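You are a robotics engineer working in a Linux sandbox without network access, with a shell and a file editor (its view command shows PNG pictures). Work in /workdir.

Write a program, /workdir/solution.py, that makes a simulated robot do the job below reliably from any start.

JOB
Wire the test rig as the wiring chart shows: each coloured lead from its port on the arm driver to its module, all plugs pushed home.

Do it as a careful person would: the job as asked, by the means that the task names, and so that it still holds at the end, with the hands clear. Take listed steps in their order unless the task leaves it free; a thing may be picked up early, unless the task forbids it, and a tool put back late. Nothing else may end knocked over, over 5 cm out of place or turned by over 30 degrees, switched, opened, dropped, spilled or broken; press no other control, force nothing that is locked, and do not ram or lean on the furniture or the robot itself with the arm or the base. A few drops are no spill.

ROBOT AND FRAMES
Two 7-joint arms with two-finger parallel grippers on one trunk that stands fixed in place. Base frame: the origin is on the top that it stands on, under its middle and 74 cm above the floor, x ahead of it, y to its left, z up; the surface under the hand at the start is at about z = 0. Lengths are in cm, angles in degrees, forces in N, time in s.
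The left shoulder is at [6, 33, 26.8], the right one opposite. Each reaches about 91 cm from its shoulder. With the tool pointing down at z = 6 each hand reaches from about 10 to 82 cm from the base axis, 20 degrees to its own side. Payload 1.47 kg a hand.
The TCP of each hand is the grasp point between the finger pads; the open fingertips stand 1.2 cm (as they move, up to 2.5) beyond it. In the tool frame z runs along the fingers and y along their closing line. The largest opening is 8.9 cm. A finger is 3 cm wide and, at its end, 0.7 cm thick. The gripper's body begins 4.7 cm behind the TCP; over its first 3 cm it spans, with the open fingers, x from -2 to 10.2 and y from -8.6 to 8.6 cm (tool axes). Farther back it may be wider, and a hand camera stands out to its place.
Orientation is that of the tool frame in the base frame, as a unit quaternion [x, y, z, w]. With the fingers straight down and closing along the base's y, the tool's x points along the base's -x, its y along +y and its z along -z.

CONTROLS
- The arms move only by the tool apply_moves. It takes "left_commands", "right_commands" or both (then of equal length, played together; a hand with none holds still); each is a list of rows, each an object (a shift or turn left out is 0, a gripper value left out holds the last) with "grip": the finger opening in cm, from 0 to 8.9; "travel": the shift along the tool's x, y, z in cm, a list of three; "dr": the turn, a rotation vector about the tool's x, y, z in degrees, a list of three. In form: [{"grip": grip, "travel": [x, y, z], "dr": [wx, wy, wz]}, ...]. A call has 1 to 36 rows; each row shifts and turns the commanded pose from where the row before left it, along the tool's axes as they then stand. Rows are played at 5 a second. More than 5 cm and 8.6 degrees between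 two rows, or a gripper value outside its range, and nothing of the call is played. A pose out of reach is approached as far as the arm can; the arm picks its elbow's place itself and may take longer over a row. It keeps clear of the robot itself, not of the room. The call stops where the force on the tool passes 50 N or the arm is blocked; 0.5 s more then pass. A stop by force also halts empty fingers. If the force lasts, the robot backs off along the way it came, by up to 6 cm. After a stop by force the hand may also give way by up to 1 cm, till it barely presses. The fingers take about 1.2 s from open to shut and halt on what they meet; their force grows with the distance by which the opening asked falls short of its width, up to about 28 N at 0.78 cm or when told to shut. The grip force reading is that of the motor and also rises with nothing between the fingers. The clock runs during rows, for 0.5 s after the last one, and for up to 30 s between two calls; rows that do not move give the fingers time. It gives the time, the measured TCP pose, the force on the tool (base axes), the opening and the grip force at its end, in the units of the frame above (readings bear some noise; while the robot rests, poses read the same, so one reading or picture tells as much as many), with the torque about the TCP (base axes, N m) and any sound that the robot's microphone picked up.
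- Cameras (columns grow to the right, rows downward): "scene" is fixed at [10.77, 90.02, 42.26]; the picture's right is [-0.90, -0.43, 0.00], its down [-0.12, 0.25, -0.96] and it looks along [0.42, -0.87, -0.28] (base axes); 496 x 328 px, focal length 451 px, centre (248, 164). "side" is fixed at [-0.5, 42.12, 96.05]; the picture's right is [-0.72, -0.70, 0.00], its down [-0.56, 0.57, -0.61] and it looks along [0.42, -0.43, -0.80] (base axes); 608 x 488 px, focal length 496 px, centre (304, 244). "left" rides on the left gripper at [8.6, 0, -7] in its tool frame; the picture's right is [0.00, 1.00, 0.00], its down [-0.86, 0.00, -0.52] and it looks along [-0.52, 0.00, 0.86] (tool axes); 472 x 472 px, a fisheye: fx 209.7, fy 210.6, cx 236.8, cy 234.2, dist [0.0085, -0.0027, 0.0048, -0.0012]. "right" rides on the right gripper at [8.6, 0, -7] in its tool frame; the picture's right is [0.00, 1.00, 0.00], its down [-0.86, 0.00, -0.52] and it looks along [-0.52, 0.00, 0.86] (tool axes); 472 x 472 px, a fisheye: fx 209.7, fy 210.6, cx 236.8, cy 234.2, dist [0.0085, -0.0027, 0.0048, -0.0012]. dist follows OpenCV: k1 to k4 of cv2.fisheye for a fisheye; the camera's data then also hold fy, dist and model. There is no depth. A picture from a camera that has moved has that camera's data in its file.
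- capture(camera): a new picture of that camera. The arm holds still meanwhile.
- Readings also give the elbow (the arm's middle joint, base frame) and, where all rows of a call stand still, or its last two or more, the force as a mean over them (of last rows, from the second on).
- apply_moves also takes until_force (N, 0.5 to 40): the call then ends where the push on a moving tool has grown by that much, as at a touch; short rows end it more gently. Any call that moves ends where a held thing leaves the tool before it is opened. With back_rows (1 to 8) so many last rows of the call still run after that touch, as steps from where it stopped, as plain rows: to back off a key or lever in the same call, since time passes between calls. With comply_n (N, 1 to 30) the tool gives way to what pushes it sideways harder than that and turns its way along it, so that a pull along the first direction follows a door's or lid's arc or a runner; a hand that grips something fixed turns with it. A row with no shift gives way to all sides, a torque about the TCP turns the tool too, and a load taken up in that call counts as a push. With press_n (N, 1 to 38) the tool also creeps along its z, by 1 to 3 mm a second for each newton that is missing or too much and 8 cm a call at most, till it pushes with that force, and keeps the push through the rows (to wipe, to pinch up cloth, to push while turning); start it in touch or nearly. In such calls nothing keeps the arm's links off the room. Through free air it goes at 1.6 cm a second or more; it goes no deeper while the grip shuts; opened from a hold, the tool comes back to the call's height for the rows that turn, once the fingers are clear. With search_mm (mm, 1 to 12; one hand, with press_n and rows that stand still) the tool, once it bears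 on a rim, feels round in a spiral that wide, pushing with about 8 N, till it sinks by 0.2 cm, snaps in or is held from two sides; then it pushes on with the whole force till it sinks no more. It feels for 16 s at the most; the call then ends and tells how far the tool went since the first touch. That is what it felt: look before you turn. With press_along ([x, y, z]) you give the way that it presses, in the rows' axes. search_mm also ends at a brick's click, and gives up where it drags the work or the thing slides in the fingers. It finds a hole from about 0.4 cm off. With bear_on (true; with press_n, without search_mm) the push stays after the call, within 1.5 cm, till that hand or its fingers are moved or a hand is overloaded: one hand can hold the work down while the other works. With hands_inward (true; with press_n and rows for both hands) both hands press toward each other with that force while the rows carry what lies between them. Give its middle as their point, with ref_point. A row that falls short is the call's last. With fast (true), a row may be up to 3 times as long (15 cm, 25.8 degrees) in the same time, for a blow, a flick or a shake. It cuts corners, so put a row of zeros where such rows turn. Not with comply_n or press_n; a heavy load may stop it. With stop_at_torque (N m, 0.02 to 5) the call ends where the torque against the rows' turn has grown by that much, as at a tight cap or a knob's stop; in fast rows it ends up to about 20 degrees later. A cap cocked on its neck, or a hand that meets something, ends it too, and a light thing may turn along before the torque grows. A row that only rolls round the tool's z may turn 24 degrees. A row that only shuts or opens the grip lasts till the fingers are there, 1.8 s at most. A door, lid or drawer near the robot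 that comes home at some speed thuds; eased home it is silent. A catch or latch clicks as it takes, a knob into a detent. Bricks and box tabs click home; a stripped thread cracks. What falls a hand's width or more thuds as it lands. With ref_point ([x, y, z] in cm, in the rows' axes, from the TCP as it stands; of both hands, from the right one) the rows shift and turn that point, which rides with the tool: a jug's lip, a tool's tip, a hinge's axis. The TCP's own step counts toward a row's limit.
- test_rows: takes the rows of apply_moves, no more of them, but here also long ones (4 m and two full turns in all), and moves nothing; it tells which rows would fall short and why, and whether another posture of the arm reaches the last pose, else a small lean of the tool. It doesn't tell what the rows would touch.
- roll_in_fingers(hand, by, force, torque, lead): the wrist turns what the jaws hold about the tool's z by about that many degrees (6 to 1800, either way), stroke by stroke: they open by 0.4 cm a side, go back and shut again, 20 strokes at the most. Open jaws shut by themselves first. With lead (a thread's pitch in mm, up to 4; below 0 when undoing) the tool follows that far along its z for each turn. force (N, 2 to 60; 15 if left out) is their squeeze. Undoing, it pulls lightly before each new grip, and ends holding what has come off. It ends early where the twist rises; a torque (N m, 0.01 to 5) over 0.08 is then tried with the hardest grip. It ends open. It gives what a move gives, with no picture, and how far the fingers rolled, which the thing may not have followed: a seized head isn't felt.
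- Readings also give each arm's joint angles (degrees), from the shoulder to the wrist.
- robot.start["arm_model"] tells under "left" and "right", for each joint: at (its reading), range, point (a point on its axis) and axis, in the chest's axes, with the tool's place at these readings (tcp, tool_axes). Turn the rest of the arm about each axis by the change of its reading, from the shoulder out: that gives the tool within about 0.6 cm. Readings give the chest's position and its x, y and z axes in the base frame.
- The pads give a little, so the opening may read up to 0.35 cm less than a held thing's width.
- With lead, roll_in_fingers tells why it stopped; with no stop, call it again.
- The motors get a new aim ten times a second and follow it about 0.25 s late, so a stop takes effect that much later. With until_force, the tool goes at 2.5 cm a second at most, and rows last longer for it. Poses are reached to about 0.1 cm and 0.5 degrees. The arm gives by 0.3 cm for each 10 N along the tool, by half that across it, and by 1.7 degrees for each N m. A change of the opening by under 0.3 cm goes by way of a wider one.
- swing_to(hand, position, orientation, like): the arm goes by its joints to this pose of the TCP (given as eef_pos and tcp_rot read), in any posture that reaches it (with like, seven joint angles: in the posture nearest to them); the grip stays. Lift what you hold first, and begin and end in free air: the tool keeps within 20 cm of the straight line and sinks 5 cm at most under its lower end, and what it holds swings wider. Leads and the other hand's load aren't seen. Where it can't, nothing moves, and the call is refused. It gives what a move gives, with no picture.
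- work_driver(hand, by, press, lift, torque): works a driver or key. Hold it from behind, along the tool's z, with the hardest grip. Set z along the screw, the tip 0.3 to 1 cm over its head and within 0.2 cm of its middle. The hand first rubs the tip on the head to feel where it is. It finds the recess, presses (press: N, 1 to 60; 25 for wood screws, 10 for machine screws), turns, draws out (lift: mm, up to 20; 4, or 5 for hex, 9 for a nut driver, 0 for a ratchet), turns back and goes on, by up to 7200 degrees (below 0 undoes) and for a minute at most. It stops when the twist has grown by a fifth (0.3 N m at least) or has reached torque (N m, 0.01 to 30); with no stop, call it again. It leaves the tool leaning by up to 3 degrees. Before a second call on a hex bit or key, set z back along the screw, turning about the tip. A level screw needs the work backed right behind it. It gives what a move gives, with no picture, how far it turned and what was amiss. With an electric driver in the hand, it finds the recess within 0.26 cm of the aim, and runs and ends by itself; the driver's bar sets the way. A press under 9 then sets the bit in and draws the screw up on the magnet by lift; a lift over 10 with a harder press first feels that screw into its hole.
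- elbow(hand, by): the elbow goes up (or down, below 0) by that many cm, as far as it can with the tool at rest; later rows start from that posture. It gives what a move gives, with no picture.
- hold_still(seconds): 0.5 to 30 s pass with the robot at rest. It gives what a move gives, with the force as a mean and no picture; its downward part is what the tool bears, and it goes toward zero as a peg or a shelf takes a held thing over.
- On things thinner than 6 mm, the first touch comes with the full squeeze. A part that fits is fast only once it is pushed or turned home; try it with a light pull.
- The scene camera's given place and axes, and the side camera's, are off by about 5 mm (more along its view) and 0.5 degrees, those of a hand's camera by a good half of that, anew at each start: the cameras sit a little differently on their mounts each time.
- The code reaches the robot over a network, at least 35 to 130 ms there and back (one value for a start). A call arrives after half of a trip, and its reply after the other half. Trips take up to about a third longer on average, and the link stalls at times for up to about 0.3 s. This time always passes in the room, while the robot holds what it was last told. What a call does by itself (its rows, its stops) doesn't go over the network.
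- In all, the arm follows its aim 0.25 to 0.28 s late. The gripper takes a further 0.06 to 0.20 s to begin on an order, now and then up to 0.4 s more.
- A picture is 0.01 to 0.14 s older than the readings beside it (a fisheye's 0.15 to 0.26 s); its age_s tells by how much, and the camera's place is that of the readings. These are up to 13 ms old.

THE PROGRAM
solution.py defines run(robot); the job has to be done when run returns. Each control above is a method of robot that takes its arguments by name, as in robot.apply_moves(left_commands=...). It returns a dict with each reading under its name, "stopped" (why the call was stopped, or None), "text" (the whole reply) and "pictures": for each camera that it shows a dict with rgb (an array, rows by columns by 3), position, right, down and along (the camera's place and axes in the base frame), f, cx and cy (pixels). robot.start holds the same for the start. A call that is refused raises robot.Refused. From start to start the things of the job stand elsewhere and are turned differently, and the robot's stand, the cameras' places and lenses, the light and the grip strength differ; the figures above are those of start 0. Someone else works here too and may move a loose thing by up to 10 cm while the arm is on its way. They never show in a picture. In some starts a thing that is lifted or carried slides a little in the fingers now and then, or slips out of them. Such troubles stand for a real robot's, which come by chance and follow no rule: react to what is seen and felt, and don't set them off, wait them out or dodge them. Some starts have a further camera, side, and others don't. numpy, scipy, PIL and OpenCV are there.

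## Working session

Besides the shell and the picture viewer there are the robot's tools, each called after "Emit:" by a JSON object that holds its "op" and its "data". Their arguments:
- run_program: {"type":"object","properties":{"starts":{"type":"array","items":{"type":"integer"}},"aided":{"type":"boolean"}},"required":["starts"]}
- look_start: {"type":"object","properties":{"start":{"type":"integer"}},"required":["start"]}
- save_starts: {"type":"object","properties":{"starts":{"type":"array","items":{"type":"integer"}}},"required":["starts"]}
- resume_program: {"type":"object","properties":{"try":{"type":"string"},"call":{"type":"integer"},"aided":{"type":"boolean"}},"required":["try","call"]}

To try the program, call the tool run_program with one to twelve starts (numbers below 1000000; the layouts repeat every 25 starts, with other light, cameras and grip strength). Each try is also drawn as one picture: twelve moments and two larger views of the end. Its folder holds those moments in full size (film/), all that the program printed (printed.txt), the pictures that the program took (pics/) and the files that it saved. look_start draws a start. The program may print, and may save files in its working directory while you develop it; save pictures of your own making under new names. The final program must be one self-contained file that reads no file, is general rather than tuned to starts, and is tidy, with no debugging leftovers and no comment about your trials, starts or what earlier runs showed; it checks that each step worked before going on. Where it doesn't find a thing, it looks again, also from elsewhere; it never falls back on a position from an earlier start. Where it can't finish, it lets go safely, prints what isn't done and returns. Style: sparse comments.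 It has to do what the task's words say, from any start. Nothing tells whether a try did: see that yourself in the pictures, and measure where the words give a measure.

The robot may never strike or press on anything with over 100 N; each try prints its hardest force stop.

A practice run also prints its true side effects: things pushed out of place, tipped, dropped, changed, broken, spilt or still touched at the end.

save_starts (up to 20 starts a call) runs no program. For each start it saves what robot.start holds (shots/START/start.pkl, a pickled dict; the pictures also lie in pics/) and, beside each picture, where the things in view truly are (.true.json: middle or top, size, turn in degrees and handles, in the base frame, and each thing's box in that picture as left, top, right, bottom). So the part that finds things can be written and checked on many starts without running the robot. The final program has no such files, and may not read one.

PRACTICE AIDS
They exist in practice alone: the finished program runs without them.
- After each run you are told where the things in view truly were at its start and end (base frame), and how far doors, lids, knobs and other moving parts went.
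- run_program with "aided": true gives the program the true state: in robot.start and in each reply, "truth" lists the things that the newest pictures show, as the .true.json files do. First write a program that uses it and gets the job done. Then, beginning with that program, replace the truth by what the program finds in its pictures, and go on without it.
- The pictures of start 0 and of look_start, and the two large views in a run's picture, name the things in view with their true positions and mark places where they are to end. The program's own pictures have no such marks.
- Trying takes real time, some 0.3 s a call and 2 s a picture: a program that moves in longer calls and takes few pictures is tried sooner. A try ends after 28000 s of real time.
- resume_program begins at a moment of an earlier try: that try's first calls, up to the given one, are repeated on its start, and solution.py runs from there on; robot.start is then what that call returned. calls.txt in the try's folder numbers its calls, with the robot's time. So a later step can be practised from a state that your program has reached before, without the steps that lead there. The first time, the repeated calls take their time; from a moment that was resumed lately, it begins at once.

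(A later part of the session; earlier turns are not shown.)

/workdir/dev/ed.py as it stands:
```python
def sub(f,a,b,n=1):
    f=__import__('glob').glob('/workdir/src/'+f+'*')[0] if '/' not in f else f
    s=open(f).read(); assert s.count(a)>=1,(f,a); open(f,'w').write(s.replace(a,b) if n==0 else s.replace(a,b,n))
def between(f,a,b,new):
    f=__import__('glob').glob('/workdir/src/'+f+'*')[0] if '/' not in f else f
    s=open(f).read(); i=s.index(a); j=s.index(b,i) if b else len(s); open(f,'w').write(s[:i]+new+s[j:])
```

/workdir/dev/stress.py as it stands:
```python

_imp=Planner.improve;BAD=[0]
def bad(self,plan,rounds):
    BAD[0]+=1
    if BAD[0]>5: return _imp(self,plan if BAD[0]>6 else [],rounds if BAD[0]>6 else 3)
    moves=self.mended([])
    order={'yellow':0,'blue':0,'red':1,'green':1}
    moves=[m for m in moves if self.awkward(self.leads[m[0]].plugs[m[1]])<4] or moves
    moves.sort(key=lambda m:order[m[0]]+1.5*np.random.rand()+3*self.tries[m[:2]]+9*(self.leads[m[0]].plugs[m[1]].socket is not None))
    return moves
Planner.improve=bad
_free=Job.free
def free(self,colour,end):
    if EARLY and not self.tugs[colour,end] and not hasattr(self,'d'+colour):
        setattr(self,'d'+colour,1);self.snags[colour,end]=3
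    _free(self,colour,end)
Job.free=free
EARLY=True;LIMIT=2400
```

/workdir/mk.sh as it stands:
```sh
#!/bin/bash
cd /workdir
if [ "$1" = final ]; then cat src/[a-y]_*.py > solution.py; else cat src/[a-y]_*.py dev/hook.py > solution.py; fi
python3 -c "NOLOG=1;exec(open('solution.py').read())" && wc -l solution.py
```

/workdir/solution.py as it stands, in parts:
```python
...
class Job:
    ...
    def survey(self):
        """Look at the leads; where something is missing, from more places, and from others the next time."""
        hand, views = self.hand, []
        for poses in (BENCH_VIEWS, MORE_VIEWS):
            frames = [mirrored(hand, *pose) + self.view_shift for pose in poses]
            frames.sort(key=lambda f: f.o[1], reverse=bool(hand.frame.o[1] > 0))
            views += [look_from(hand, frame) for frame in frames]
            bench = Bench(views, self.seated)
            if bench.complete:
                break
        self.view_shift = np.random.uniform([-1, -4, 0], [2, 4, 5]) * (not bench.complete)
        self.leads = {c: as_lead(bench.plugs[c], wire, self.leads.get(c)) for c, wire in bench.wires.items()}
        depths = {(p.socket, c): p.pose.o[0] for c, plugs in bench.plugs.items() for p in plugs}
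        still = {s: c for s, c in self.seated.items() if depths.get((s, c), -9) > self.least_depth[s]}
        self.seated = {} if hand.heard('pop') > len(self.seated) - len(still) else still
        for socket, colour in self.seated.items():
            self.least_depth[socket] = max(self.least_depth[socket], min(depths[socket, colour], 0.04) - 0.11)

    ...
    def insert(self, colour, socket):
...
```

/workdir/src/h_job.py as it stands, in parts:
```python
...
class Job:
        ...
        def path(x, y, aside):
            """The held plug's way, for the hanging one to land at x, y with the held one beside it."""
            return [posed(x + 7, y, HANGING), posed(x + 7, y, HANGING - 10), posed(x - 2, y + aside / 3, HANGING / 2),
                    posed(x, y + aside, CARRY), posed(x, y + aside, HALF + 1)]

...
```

```bash
cd /workdir && python3 - <<'P'
import sys;sys.path.insert(0,'dev')
from ed import *
sub('h','min(depths[socket, colour], 0.04) - 0.11','min(depths[socket, colour], 0.06) - 0.09')
P
sed -i 's/^EARLY=True/EARLY=False/' dev/stress.py; ./mk.sh && cat src/[a-y]_*.py dev/hook.py dev/stress.py > solution.py
```

```text
1548 solution.py
```

Emit:
{"op": "run_program", "data": {"starts": [787,793,794,795,780,796,797,783,775,778,782,788], "aided": true}}

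```text
start 787: the program ran to its end; ended at 557 s after 309 calls; force stops 0; side effects: none; picture: runs/044_start787/film.png
truly, at the start (base frame, cm): yellow lead middle [26.7, -9.0, 0.4]; yellow plug middle [34.5, 0.4, 0.8], turned -61.0 degrees; yellow plug middle [38.5, -5.8, 0.8], turned -57.0 degrees; red lead middle [26.5, -12.6, 0.5]; red plug middle [38.9, -14.2, 0.8], turned -112.0 degrees; red plug middle [35.4, -20.5, 0.8], turned -111.0 degrees; green lead middle [23.5, 28.2, 0.4]; green plug middle [34.2, 34.1, 0.8], turned -79.0 degrees; green plug middle [35.5, 27.2, 0.8], turned -82.0 degrees; blue lead middle [27.7, 24.6, 0.3]; blue plug middle [39.6, 21.5, 0.8], turned -122.0 degrees; blue plug middle [35.6, 15.5, 0.8], turned -117.0 degrees; rubber pad middle [30.0, -30.8, 1.4], turned -90.0 degrees; clamp plate middle [38.0, -37.0, 2.3], turned -90.0 degrees; vacuum pump middle [30.0, -37.8, 3.8], turned -90.0 degrees; folded red t-shirt middle [24.0, 53.8, 3.1], turned -89.0 degrees
truly, at the end (base frame, cm): yellow lead middle [30.9, 3.4, 1.9]; yellow plug middle [40.9, 13.9, 3.9], turned -91.0 degrees; yellow plug middle [41.0, -8.5, 4.0], turned -91.0 degrees; red lead middle [31.2, 19.0, 2.8]; red plug middle [40.9, 9.3, 4.0], turned -90.0 degrees; red plug middle [40.9, 31.5, 4.1], turned -90.0 degrees; green lead middle [31.2, -6.4, 2.3]; green plug middle [40.9, -17.4, 4.0], turned -92.0 degrees; green plug middle [41.0, 4.7, 4.1], turned -180.0 degrees; blue lead middle [33.0, 11.1, 2.5]; blue plug middle [40.9, 0.2, 4.0], turned -93.0 degrees; blue plug middle [41.0, 22.5, 4.0], turned -89.0 degrees; relay middle [30.0, -44.0, 2.4], turned -90.0 degrees; vacuum pump middle [30.0, -37.8, 3.8], turned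 -90.0 degrees; clamp plate middle [38.0, -37.0, 2.3], turned -90.0 degrees; leaflet middle [55.9, -62.0, 15.4], turned -90.0 degrees
All leads are plugged in as the chart shows.

start 793: the program ran to its end; ended at 582 s after 333 calls; force stops 0; side effects: none; picture: runs/044_start793/film.png
truly, at the start (base frame, cm): yellow lead middle [14.1, -1.3, 0.4]; yellow plug middle [24.2, 5.6, 0.8], turned -68.0 degrees; yellow plug middle [25.9, -0.1, 0.8], turned -71.0 degrees; red lead middle [15.6, -5.9, 0.4]; red plug middle [27.7, -7.3, 0.8], turned -114.0 degrees; red plug middle [24.9, -13.8, 0.8], turned -113.0 degrees; green lead middle [18.3, 22.9, 0.4]; green plug middle [26.4, 31.9, 0.8], turned -59.0 degrees; green plug middle [30.3, 25.7, 0.8], turned -65.0 degrees; blue lead middle [22.3, 23.2, 0.4]; blue plug middle [34.0, 19.2, 0.8], turned -127.0 degrees; blue plug middle [29.4, 13.3, 0.8], turned -122.0 degrees
truly, at the end (base frame, cm): yellow lead middle [28.1, 4.0, 2.9]; yellow plug middle [35.9, -8.4, 4.0], turned 87.0 degrees; yellow plug middle [35.9, 14.0, 4.0], turned -92.0 degrees; red lead middle [31.2, 17.5, 4.0]; red plug middle [35.9, 31.3, 4.0], turned -85.0 degrees; red plug middle [35.9, 9.3, 4.0], turned -89.0 degrees; green lead middle [31.1, -0.4, 4.2]; green plug middle [35.9, -17.3, 4.0], turned -95.0 degrees; green plug middle [35.9, 4.8, 4.0], turned -92.0 degrees; blue lead middle [28.3, 8.4, 3.5]; blue plug middle [35.9, 22.3, 4.0], turned -85.0 degrees; blue plug middle [36.0, 0.1, 4.0], turned -91.0 degrees; leaflet middle [50.9, -62.0, 15.4], turned -90.0 degrees; clamp plate middle [33.0, -37.0, 2.3], turned -90.0 degrees; relay middle [25.0, -44.0, 2.4], turned -90.0 degrees; vacuum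 pump middle [25.0, -37.8, 3.8], turned -90.0 degrees
All leads are plugged in as the chart shows.

start 794: the program ran to its end; ended at 571 s after 322 calls; force stops 0; side effects: none; picture: runs/044_start794/film.png
truly, at the start (base frame, cm): yellow lead middle [27.6, -3.3, 0.7]; yellow plug middle [37.1, 3.9, 0.8], turned -69.0 degrees; yellow plug middle [39.7, -2.8, 0.8], turned -69.0 degrees; red lead middle [25.0, -4.2, 0.3]; red plug middle [36.5, -8.2, 0.8], turned -126.0 degrees; red plug middle [32.2, -14.1, 0.8], turned -127.0 degrees; green lead middle [26.4, 24.0, 0.3]; green plug middle [37.1, 29.8, 0.8], turned -79.0 degrees; green plug middle [38.6, 22.7, 0.8], turned -79.0 degrees; blue lead middle [17.8, 2.9, 0.4]; blue plug middle [29.1, 7.8, 0.8], turned -83.0 degrees; blue plug middle [29.7, 0.6, 0.8], turned -84.0 degrees; rubber pad middle [30.0, -30.8, 1.4], turned -90.0 degrees; folded red t-shirt middle [24.0, 53.8, 3.1], turned -89.0 degrees; clamp plate middle [38.0, -37.0, 2.3], turned -90.0 degrees
truly, at the end (base frame, cm): yellow lead middle [30.9, 2.0, 2.7]; yellow plug middle [40.9, 13.9, 4.0], turned -89.0 degrees; yellow plug middle [40.9, -8.5, 4.0], turned -89.0 degrees; red lead middle [32.6, 16.6, 3.7]; red plug middle [40.9, 9.3, 4.0], turned -88.0 degrees; red plug middle [40.9, 31.4, 4.0], turned -87.0 degrees; green lead middle [34.7, -1.8, 3.6]; green plug middle [40.9, -17.4, 4.0], turned -94.0 degrees; green plug middle [41.0, 4.7, 4.0], turned -89.0 degrees; blue lead middle [33.4, 9.5, 2.8]; blue plug middle [40.9, 22.4, 4.0], turned -86.0 degrees; blue plug middle [40.9, 0.2, 4.0], turned -91.0 degrees; relay middle [30.0, -44.0, 2.4], turned -90.0 degrees; vacuum pump middle [30.0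, -37.8, 3.8], turned -90.0 degrees; clamp plate middle [38.0, -37.0, 2.3], turned -90.0 degrees; large parts board middle [29.5, -37.0, 1.0], turned -90.0 degrees
All leads are plugged in as the chart shows.

start 795: the program ran to its end; ended at 909 s after 499 calls; force stops 0; side effects: none; picture: runs/044_start795/film.png
truly, at the start (base frame, cm): yellow lead middle [24.4, 3.0, 0.3]; yellow plug middle [36.1, 6.5, 0.8], turned -90.0 degrees; yellow plug middle [36.0, -0.7, 0.8], turned -90.0 degrees; red lead middle [23.5, -16.7, 0.3]; red plug middle [33.4, -9.5, 0.8], turned -71.0 degrees; red plug middle [35.7, -16.3, 0.8], turned -71.0 degrees; green lead middle [18.9, 20.1, 0.5]; green plug middle [27.4, 28.8, 0.8], turned -64.0 degrees; green plug middle [30.9, 22.6, 0.8], turned -60.0 degrees; blue lead middle [19.5, 17.5, 0.4]; blue plug middle [31.4, 15.2, 0.8], turned -119.0 degrees; blue plug middle [28.0, 8.7, 0.8], turned -116.0 degrees; rubber pad middle [30.0, -30.8, 1.4], turned -90.0 degrees; thumb nut middle [21.7, -30.8, 1.5], turned -90.0 degrees; clamp plate middle [38.0, -37.0, 2.3], turned -90.0 degrees; folded red t-shirt middle [24.0, 53.8, 3.1], turned -89.0 degrees
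truly, at the end (base frame, cm): yellow lead middle [30.8, 2.8, 1.9]; yellow plug middle [41.0, 13.9, 4.0], turned -90.0 degrees; yellow plug middle [41.0, -8.5, 4.0], turned -90.0 degrees; red lead middle [31.5, 20.2, 3.6]; red plug middle [40.9, 9.3, 4.0], turned -90.0 degrees; red plug middle [40.9, 31.5, 4.1], turned -90.0 degrees; green lead middle [31.9, -6.0, 4.5]; green plug middle [40.9, -17.5, 4.1], turned 153.0 degrees; green plug middle [41.0, 4.7, 4.0], turned 90.0 degrees; blue lead middle [30.8, 11.7, 1.8]; blue plug middle [41.0, 22.5, 4.0], turned -89.0 degrees; blue plug middle [40.9, 0.1, 4.0], turned -90.0 degrees; relay middle [30.0, -44.0, 2.4], turned -90.0 degrees; vacuum pump middle [30.0, -37.8, 3.8], turned -90.0 degrees; clamp plate middle [38.0, -37.0, 2.3], turned -90.0 degrees; leaflet middle [55.9, -62.0, 15.4], turned -90.0 degrees
All leads are plugged in as the chart shows.

start 780: the program ran to its end; ended at 631 s after 358 calls; force stops 0; side effects: none; picture: runs/044_start780/film.png
truly, at the start (base frame, cm): yellow lead middle [23.9, -0.9, 0.3]; yellow plug middle [36.0, 0.3, 0.8], turned -101.0 degrees; yellow plug middle [34.6, -6.7, 0.8], turned -102.0 degrees; red lead middle [27.1, -17.2, 0.3]; red plug middle [39.0, -14.4, 0.8], turned -94.0 degrees; red plug middle [38.5, -21.6, 0.8], turned -94.0 degrees; green lead middle [19.2, 17.1, 0.3]; green plug middle [30.8, 20.9, 0.8], turned -89.0 degrees; green plug middle [30.9, 13.7, 0.8], turned -89.0 degrees; blue lead middle [26.3, 11.5, 0.4]; blue plug middle [38.0, 13.2, 0.8], turned -97.0 degrees; blue plug middle [37.1, 6.1, 0.8], turned -97.0 degrees; rubber pad middle [30.0, -30.8, 1.4], turned -90.0 degrees; thumb nut middle [21.7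, -30.8, 1.5], turned -90.0 degrees; clamp plate middle [38.0, -37.0, 2.3], turned -90.0 degrees; folded red t-shirt middle [24.0, 53.8, 3.1], turned -89.0 degrees
truly, at the end (base frame, cm): yellow lead middle [31.0, 1.2, 1.9]; yellow plug middle [40.9, 13.8, 4.0], turned -87.0 degrees; yellow plug middle [41.0, -8.5, 4.0], turned -89.0 degrees; red lead middle [33.7, 20.4, 3.8]; red plug middle [40.9, 31.5, 4.1], turned 90.0 degrees; red plug middle [40.9, 9.3, 4.1], turned -91.0 degrees; green lead middle [30.7, -6.3, 2.1]; green plug middle [40.9, 4.7, 4.1], turned -90.0 degrees; green plug middle [41.0, -17.5, 4.1], turned -90.0 degrees; blue lead middle [33.6, 11.8, 2.4]; blue plug middle [41.0, 0.2, 4.0], turned -92.0 degrees; blue plug middle [40.9, 22.5, 4.0], turned -89.0 degrees; relay middle [30.0, -44.0, 2.4], turned -90.0 degrees; vacuum pump middle [30.0, -37.8, 3.8], turned -90.0 degrees; clamp plate middle [38.0, -37.0, 2.3], turned -90.0 degrees; large parts board middle [29.5, -37.0, 1.0], turned -90.0 degrees
All leads are plugged in as the chart shows.

start 796: the program ran to its end; ended at 506 s after 280 calls; force stops 0; side effects: none; picture: runs/044_start796/film.png
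truly, at the start (base frame, cm): yellow lead middle [26.5, 1.9, 0.5]; yellow plug middle [38.6, 5.7, 0.8], turned -85.0 degrees; yellow plug middle [37.7, -0.8, 0.8], turned -85.0 degrees; red lead middle [25.4, -4.7, 0.4]; red plug middle [37.1, -8.1, 0.8], turned -121.0 degrees; red plug middle [33.2, -14.0, 0.8], turned -125.0 degrees; green lead middle [26.8, 28.5, 0.3]; green plug middle [35.1, 37.5, 0.8], turned -60.0 degrees; green plug middle [38.7, 31.2, 0.8], turned -60.0 degrees; blue lead middle [31.0, 8.1, 0.3]; blue plug middle [38.8, 17.6, 0.8], turned -57.0 degrees; blue plug middle [42.7, 11.5, 0.8], turned -57.0 degrees; rubber pad middle [35.0, -25.8, 1.4], turned -90.0 degrees; clamp plate middle [43.0, -32.0, 2.3], turned -90.0 degrees; thumb nut middle [26.7, -25.8, 1.5], turned -90.0 degrees; vacuum pump middle [35.0, -32.8, 3.8], turned -90.0 degrees
truly, at the end (base frame, cm): yellow lead middle [37.9, 10.2, 2.5]; yellow plug middle [45.9, 18.9, 4.0], turned -90.0 degrees; yellow plug middle [46.0, -3.4, 4.0], turned -92.0 degrees; red lead middle [38.7, 21.1, 3.1]; red plug middle [46.0, 14.3, 4.0], turned -89.0 degrees; red plug middle [46.0, 36.4, 4.0], turned -88.0 degrees; green lead middle [38.8, -1.1, 2.3]; green plug middle [46.0, 9.7, 4.0], turned -89.0 degrees; green plug middle [45.9, -12.5, 4.0], turned -91.0 degrees; blue lead middle [39.5, 16.1, 2.1]; blue plug middle [45.9, 5.0, 3.9], turned -87.0 degrees; blue plug middle [45.9, 27.5, 4.0], turned -89.0 degrees; relay middle [35.0, -39.0, 2.4], turned -90.0 degrees; vacuum pump middle [35.0, -32.8, 3.8], turned -90.0 degrees; thumb nut middle [26.7, -38.2, 1.5], turned -90.0 degrees; pump chassis middle [31.0, -57.0, 4.1], turned -90.0 degrees
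All leads are plugged in as the chart shows.

start 797: the program ran to its end; ended at 520 s after 292 calls; force stops 0; side effects: none; picture: runs/044_start797/film.png
truly, at the start (base frame, cm): yellow lead middle [32.2, 10.7, 0.4]; yellow plug middle [43.3, 16.2, 0.8], turned -86.0 degrees; yellow plug middle [43.8, 9.0, 0.8], turned -86.0 degrees; red lead middle [23.5, -2.1, 0.3]; red plug middle [34.1, 4.0, 0.8], turned -77.0 degrees; red plug middle [35.7, -3.0, 0.8], turned -77.0 degrees; green lead middle [23.0, 40.6, 0.3]; green plug middle [35.2, 41.3, 0.8], turned -104.0 degrees; green plug middle [33.5, 34.3, 0.8], turned -104.0 degrees; blue lead middle [24.3, 9.8, 0.3]; blue plug middle [34.4, 16.8, 0.8], turned -72.0 degrees; blue plug middle [36.5, 9.9, 0.8], turned -72.0 degrees; folded red t-shirt middle [29.0, 63.8, 3.1], turned -89.0 degrees; folded red t-shirt middle [29.3, 64.2, 1.0], turned -91.0 degrees; rubber pad middle [35.0, -20.8, 1.4], turned -90.0 degrees; clamp plate middle [43.0, -27.0, 2.3], turned -90.0 degrees
truly, at the end (base frame, cm): yellow lead middle [36.3, 11.0, 2.7]; yellow plug middle [45.9, 23.9, 4.0], turned -89.0 degrees; yellow plug middle [45.9, 1.5, 4.0], turned -91.0 degrees; red lead middle [39.4, 26.2, 3.9]; red plug middle [45.9, 19.3, 4.0], turned -89.0 degrees; red plug middle [46.0, 41.5, 4.0], turned -89.0 degrees; green lead middle [36.4, 5.3, 2.0]; green plug middle [45.9, 14.7, 4.1], turned -90.0 degrees; green plug middle [45.9, -7.6, 4.0], turned -88.0 degrees; blue lead middle [35.7, 20.7, 2.1]; blue plug middle [45.9, 32.4, 4.0], turned -88.0 degrees; blue plug middle [45.9, 10.1, 4.0], turned -91.0 degrees; relay middle [35.0, -34.0, 2.4], turned -90.0 degrees; pump chassis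 middle [31.0, -52.0, 4.1], turned -90.0 degrees; leaflet middle [60.9, -52.0, 15.4], turned -90.0 degrees; vacuum pump middle [35.0, -27.8, 3.8], turned -90.0 degrees
All leads are plugged in as the chart shows.

start 783: the program ran to its end; ended at 863 s after 488 calls; force stops 0; side effects: none; picture: runs/044_start783/film.png
truly, at the start (base frame, cm): yellow lead middle [25.8, 0.6, 0.3]; yellow plug middle [37.3, 4.6, 0.8], turned -88.0 degrees; yellow plug middle [37.5, -2.6, 0.8], turned -88.0 degrees; red lead middle [16.2, -9.1, 0.3]; red plug middle [28.4, -8.6, 0.8], turned -105.0 degrees; red plug middle [26.5, -15.6, 0.8], turned -105.0 degrees; green lead middle [26.1, 17.7, 0.3]; green plug middle [38.6, 20.6, 0.8], turned -89.0 degrees; green plug middle [36.8, 13.5, 0.8], turned -92.0 degrees; blue lead middle [26.2, 19.4, 0.4]; blue plug middle [36.7, 24.2, 0.8], turned -85.0 degrees; blue plug middle [38.8, 17.4, 0.8], turned -87.0 degrees; folded red t-shirt middle [24.0, 53.8, 3.1], turned -89.0 degrees; folded red t-shirt middle [24.3, 54.2, 1.0], turned -91.0 degrees; rubber pad middle [30.0, -30.8, 1.4], turned -90.0 degrees
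truly, at the end (base frame, cm): yellow lead middle [31.3, 1.0, 2.1]; yellow plug middle [40.9, 13.8, 4.0], turned -88.0 degrees; yellow plug middle [41.0, -8.5, 4.0], turned -91.0 degrees; red lead middle [31.7, 20.3, 3.2]; red plug middle [40.9, 9.3, 4.1], turned -91.0 degrees; red plug middle [40.9, 31.5, 4.1], turned -90.0 degrees; green lead middle [32.9, -4.2, 2.7]; green plug middle [41.0, -17.4, 4.0], turned -92.0 degrees; green plug middle [40.9, 4.7, 4.0], turned -90.0 degrees; blue lead middle [32.4, 8.7, 2.8]; blue plug middle [41.0, 0.1, 4.0], turned -90.0 degrees; blue plug middle [41.0, 22.5, 4.0], turned -89.0 degrees; relay middle [30.0, -44.0, 2.4], turned -90.0 degrees; vacuum pump middle [30.0, -37.8, 3.8], turned -90.0 degrees; clamp plate middle [38.0, -37.0, 2.3], turned -90.0 degrees; large parts board middle [29.5, -37.0, 1.0], turned -90.0 degrees
All leads are plugged in as the chart shows.

start 775: the program ran to its end; ended at 540 s after 302 calls; force stops 0; side effects: none; picture: runs/044_start775/film.png
truly, at the start (base frame, cm): yellow lead middle [27.9, 1.3, 0.3]; yellow plug middle [39.4, 6.4, 0.8], turned -91.0 degrees; yellow plug middle [39.3, -0.8, 0.8], turned -91.0 degrees; red lead middle [24.7, -13.3, 0.3]; red plug middle [36.9, -14.1, 0.8], turned -111.0 degrees; red plug middle [34.3, -20.8, 0.8], turned -111.0 degrees; green lead middle [26.2, 22.0, 0.3]; green plug middle [36.6, 28.3, 0.8], turned -76.0 degrees; green plug middle [38.3, 21.3, 0.8], turned -76.0 degrees; blue lead middle [20.3, 9.7, 0.3]; blue plug middle [31.9, 13.6, 0.8], turned -88.0 degrees; blue plug middle [32.1, 6.4, 0.8], turned -88.0 degrees; rubber pad middle [30.0, -30.8, 1.4], turned -90.0 degrees; thumb nut middle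 [21.7, -30.8, 1.5], turned -90.0 degrees; clamp plate middle [38.0, -37.0, 2.3], turned -90.0 degrees; vacuum pump middle [30.0, -37.8, 3.8], turned -90.0 degrees
truly, at the end (base frame, cm): yellow lead middle [31.1, 1.7, 2.0]; yellow plug middle [41.0, 13.9, 4.0], turned -90.0 degrees; yellow plug middle [41.0, -8.5, 4.0], turned -90.0 degrees; red lead middle [31.4, 20.0, 2.9]; red plug middle [41.0, 9.3, 4.0], turned -90.0 degrees; red plug middle [40.9, 31.5, 4.1], turned -90.0 degrees; green lead middle [31.6, -6.1, 3.7]; green plug middle [41.0, -17.5, 4.1], turned -90.0 degrees; green plug middle [41.0, 4.7, 4.0], turned -90.0 degrees; blue lead middle [32.6, 11.4, 2.4]; blue plug middle [40.9, 0.2, 4.0], turned -92.0 degrees; blue plug middle [40.9, 22.5, 4.0], turned -88.0 degrees; relay middle [30.0, -44.0, 2.4], turned -90.0 degrees; vacuum pump middle [30.0, -37.8, 3.8], turned -90.0 degrees; clamp plate middle [38.0, -37.0, 2.3], turned -90.0 degrees; large parts board middle [29.5, -37.0, 1.0], turned -90.0 degrees
All leads are plugged in as the chart shows.

start 778: the program ran to its end; ended at 1150 s after 642 calls; force stops 0; side effects: none; picture: runs/044_start778/film.png
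truly, at the start (base frame, cm): yellow lead middle [30.2, 8.1, 0.3]; yellow plug middle [42.4, 8.9, 0.8], turned -103.0 degrees; yellow plug middle [40.7, 1.9, 0.8], turned -103.0 degrees; red lead middle [29.3, -5.5, 0.3]; red plug middle [41.2, -2.9, 0.8], turned -95.0 degrees; red plug middle [40.6, -10.1, 0.8], turned -95.0 degrees; green lead middle [23.3, 30.2, 0.3]; green plug middle [34.3, 35.5, 0.8], turned -81.0 degrees; green plug middle [35.4, 28.4, 0.8], turned -81.0 degrees; blue lead middle [33.0, 25.5, 0.3]; blue plug middle [45.1, 29.6, 0.8], turned -116.0 degrees; blue plug middle [42.0, 23.1, 0.8], turned -116.0 degrees; rubber pad middle [35.0, -25.8, 1.4], turned -90.0 degrees; folded red t-shirt middle [29.0, 58.8, 3.1], turned -89.0 degrees; clamp plate middle [43.0, -32.0, 2.3], turned -90.0 degrees; thumb nut middle [26.7, -25.8, 1.5], turned -90.0 degrees
truly, at the end (base frame, cm): yellow lead middle [42.3, 10.8, 4.1]; yellow plug middle [45.9, 19.0, 3.9], turned -91.0 degrees; yellow plug middle [45.9, -3.4, 4.0], turned -93.0 degrees; red lead middle [37.5, 28.1, 3.0]; red plug middle [45.9, 36.5, 4.0], turned 26.0 degrees; red plug middle [45.9, 14.3, 4.1], turned 127.0 degrees; green lead middle [37.2, -1.5, 3.1]; green plug middle [45.9, -12.5, 4.0], turned -91.0 degrees; green plug middle [45.9, 9.6, 3.9], turned -88.0 degrees; blue lead middle [42.3, 16.7, 3.7]; blue plug middle [45.9, 5.2, 4.0], turned -92.0 degrees; blue plug middle [46.0, 27.5, 4.0], turned -89.0 degrees; relay middle [35.0, -39.0, 2.4], turned -90.0 degrees; vacuum pump middle [35.0, -32.8, 3.8], turned -90.0 degrees; thumb nut middle [26.7, -38.2, 1.5], turned -90.0 degrees; pump chassis middle [31.0, -57.0, 4.1], turned -90.0 degrees
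All leads are plugged in as the chart shows.

start 782: the program ran to its end; ended at 742 s after 424 calls; force stops 0; side effects: none; picture: runs/044_start782/film.png
truly, at the start (base frame, cm): yellow lead middle [31.1, 9.6, 0.3]; yellow plug middle [43.0, 6.8, 0.8], turned -121.0 degrees; yellow plug middle [39.4, 0.6, 0.8], turned -121.0 degrees; red lead middle [33.5, -15.6, 0.3]; red plug middle [44.6, -10.6, 0.8], turned -83.0 degrees; red plug middle [45.5, -17.7, 0.8], turned -83.0 degrees; green lead middle [27.6, 41.9, 0.3]; green plug middle [39.3, 38.6, 0.8], turned -123.0 degrees; green plug middle [35.4, 32.6, 0.8], turned -123.0 degrees; blue lead middle [33.0, 21.8, 0.3]; blue plug middle [45.2, 20.7, 0.8], turned -112.0 degrees; blue plug middle [42.6, 14.0, 0.8], turned -112.0 degrees; rubber pad middle [35.0, -25.8, 1.4], turned -90.0 degrees; thumb nut middle [26.7, -25.8, 1.5], turned -90.0 degrees; clamp plate middle [43.0, -32.0, 2.3], turned -90.0 degrees; vacuum pump middle [35.0, -32.8, 3.8], turned -90.0 degrees
truly, at the end (base frame, cm): yellow lead middle [38.7, 7.0, 2.7]; yellow plug middle [46.0, -3.5, 4.0], turned -91.0 degrees; yellow plug middle [46.0, 18.9, 4.0], turned -88.0 degrees; red lead middle [36.9, 25.5, 3.1]; red plug middle [45.9, 14.3, 4.0], turned -91.0 degrees; red plug middle [45.9, 36.5, 4.1], turned -90.0 degrees; green lead middle [37.8, 0.5, 3.2]; green plug middle [45.9, 9.7, 4.0], turned -90.0 degrees; green plug middle [45.9, -12.4, 4.0], turned -76.0 degrees; blue lead middle [36.6, 14.0, 2.0]; blue plug middle [46.0, 27.5, 4.0], turned -90.0 degrees; blue plug middle [46.0, 5.1, 4.0], turned -90.0 degrees; relay middle [35.0, -39.0, 2.4], turned -90.0 degrees; vacuum pump middle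 [35.0, -32.8, 3.8], turned -90.0 degrees; thumb nut middle [26.7, -38.2, 1.5], turned -90.0 degrees; pump chassis middle [31.0, -57.0, 4.1], turned -90.0 degrees
All leads are plugged in as the chart shows.

start 788: the program ran to its end; ended at 1124 s after 658 calls; force stops 0; side effects: none; picture: runs/044_start788/film.png
truly, at the start (base frame, cm): yellow lead middle [20.1, -3.1, 0.3]; yellow plug middle [29.6, 4.3, 0.8], turned -66.0 degrees; yellow plug middle [32.5, -2.3, 0.8], turned -66.0 degrees; red lead middle [16.9, -16.9, 0.3]; red plug middle [24.0, -6.9, 0.8], turned -53.0 degrees; red plug middle [28.4, -12.7, 0.8], turned -53.0 degrees; green lead middle [10.0, 15.2, 0.4]; green plug middle [20.0, 21.7, 0.8], turned -78.0 degrees; green plug middle [22.5, 14.8, 0.8], turned -74.0 degrees; blue lead middle [19.0, 15.3, 0.3]; blue plug middle [31.0, 17.0, 0.8], turned -98.0 degrees; blue plug middle [30.1, 9.9, 0.8], turned -99.0 degrees; rubber pad middle [25.0, -30.8, 1.4], turned -90.0 degrees; folded red t-shirt middle [19.0, 53.8, 3.1], turned -89.0 degrees
truly, at the end (base frame, cm): yellow lead middle [27.0, 5.6, 3.4]; yellow plug middle [36.0, 13.9, 4.0], turned -90.0 degrees; yellow plug middle [35.9, -8.4, 4.0], turned -93.0 degrees; red lead middle [28.2, 18.7, 3.2]; red plug middle [35.9, 31.5, 4.0], turned 92.0 degrees; red plug middle [35.9, 9.3, 4.1], turned 132.0 degrees; green lead middle [25.6, -6.5, 3.0]; green plug middle [35.9, 4.7, 4.0], turned -90.0 degrees; green plug middle [36.0, -17.5, 4.0], turned -91.0 degrees; blue lead middle [27.0, 14.2, 2.2]; blue plug middle [35.9, 22.5, 4.0], turned -89.0 degrees; blue plug middle [35.9, 0.2, 4.0], turned -92.0 degrees; leaflet middle [50.9, -62.0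, 15.4], turned -90.0 degrees; clamp plate middle [33.0, -37.0, 2.3], turned -90.0 degrees; relay middle [25.0, -44.0, 2.4], turned -90.0 degrees; vacuum pump middle [25.0, -37.8, 3.8], turned -90.0 degrees
All leads are plugged in as the chart shows.
```

```bash
cd /workdir; cat mk.sh; ./mk.sh final; wc solution.py; md5sum solution.py; ls
```

```text
#!/bin/bash
cd /workdir
if [ "$1" = final ]; then cat src/[a-y]_*.py > solution.py; else cat src/[a-y]_*.py dev/hook.py > solution.py; fi
python3 -c "NOLOG=1;exec(open('solution.py').read())" && wc -l solution.py
1480 solution.py
 1480  9627 74679 solution.py
7933bedbab4d7664adf826857e75acb2  solution.py
dev
final_v1.py
mk.sh
pics
runs
shots
solution.py
src
src_old
src_old2
src_old3
src_old4
src_old5
src_old6
src_old7
src_old8
start0
v
```

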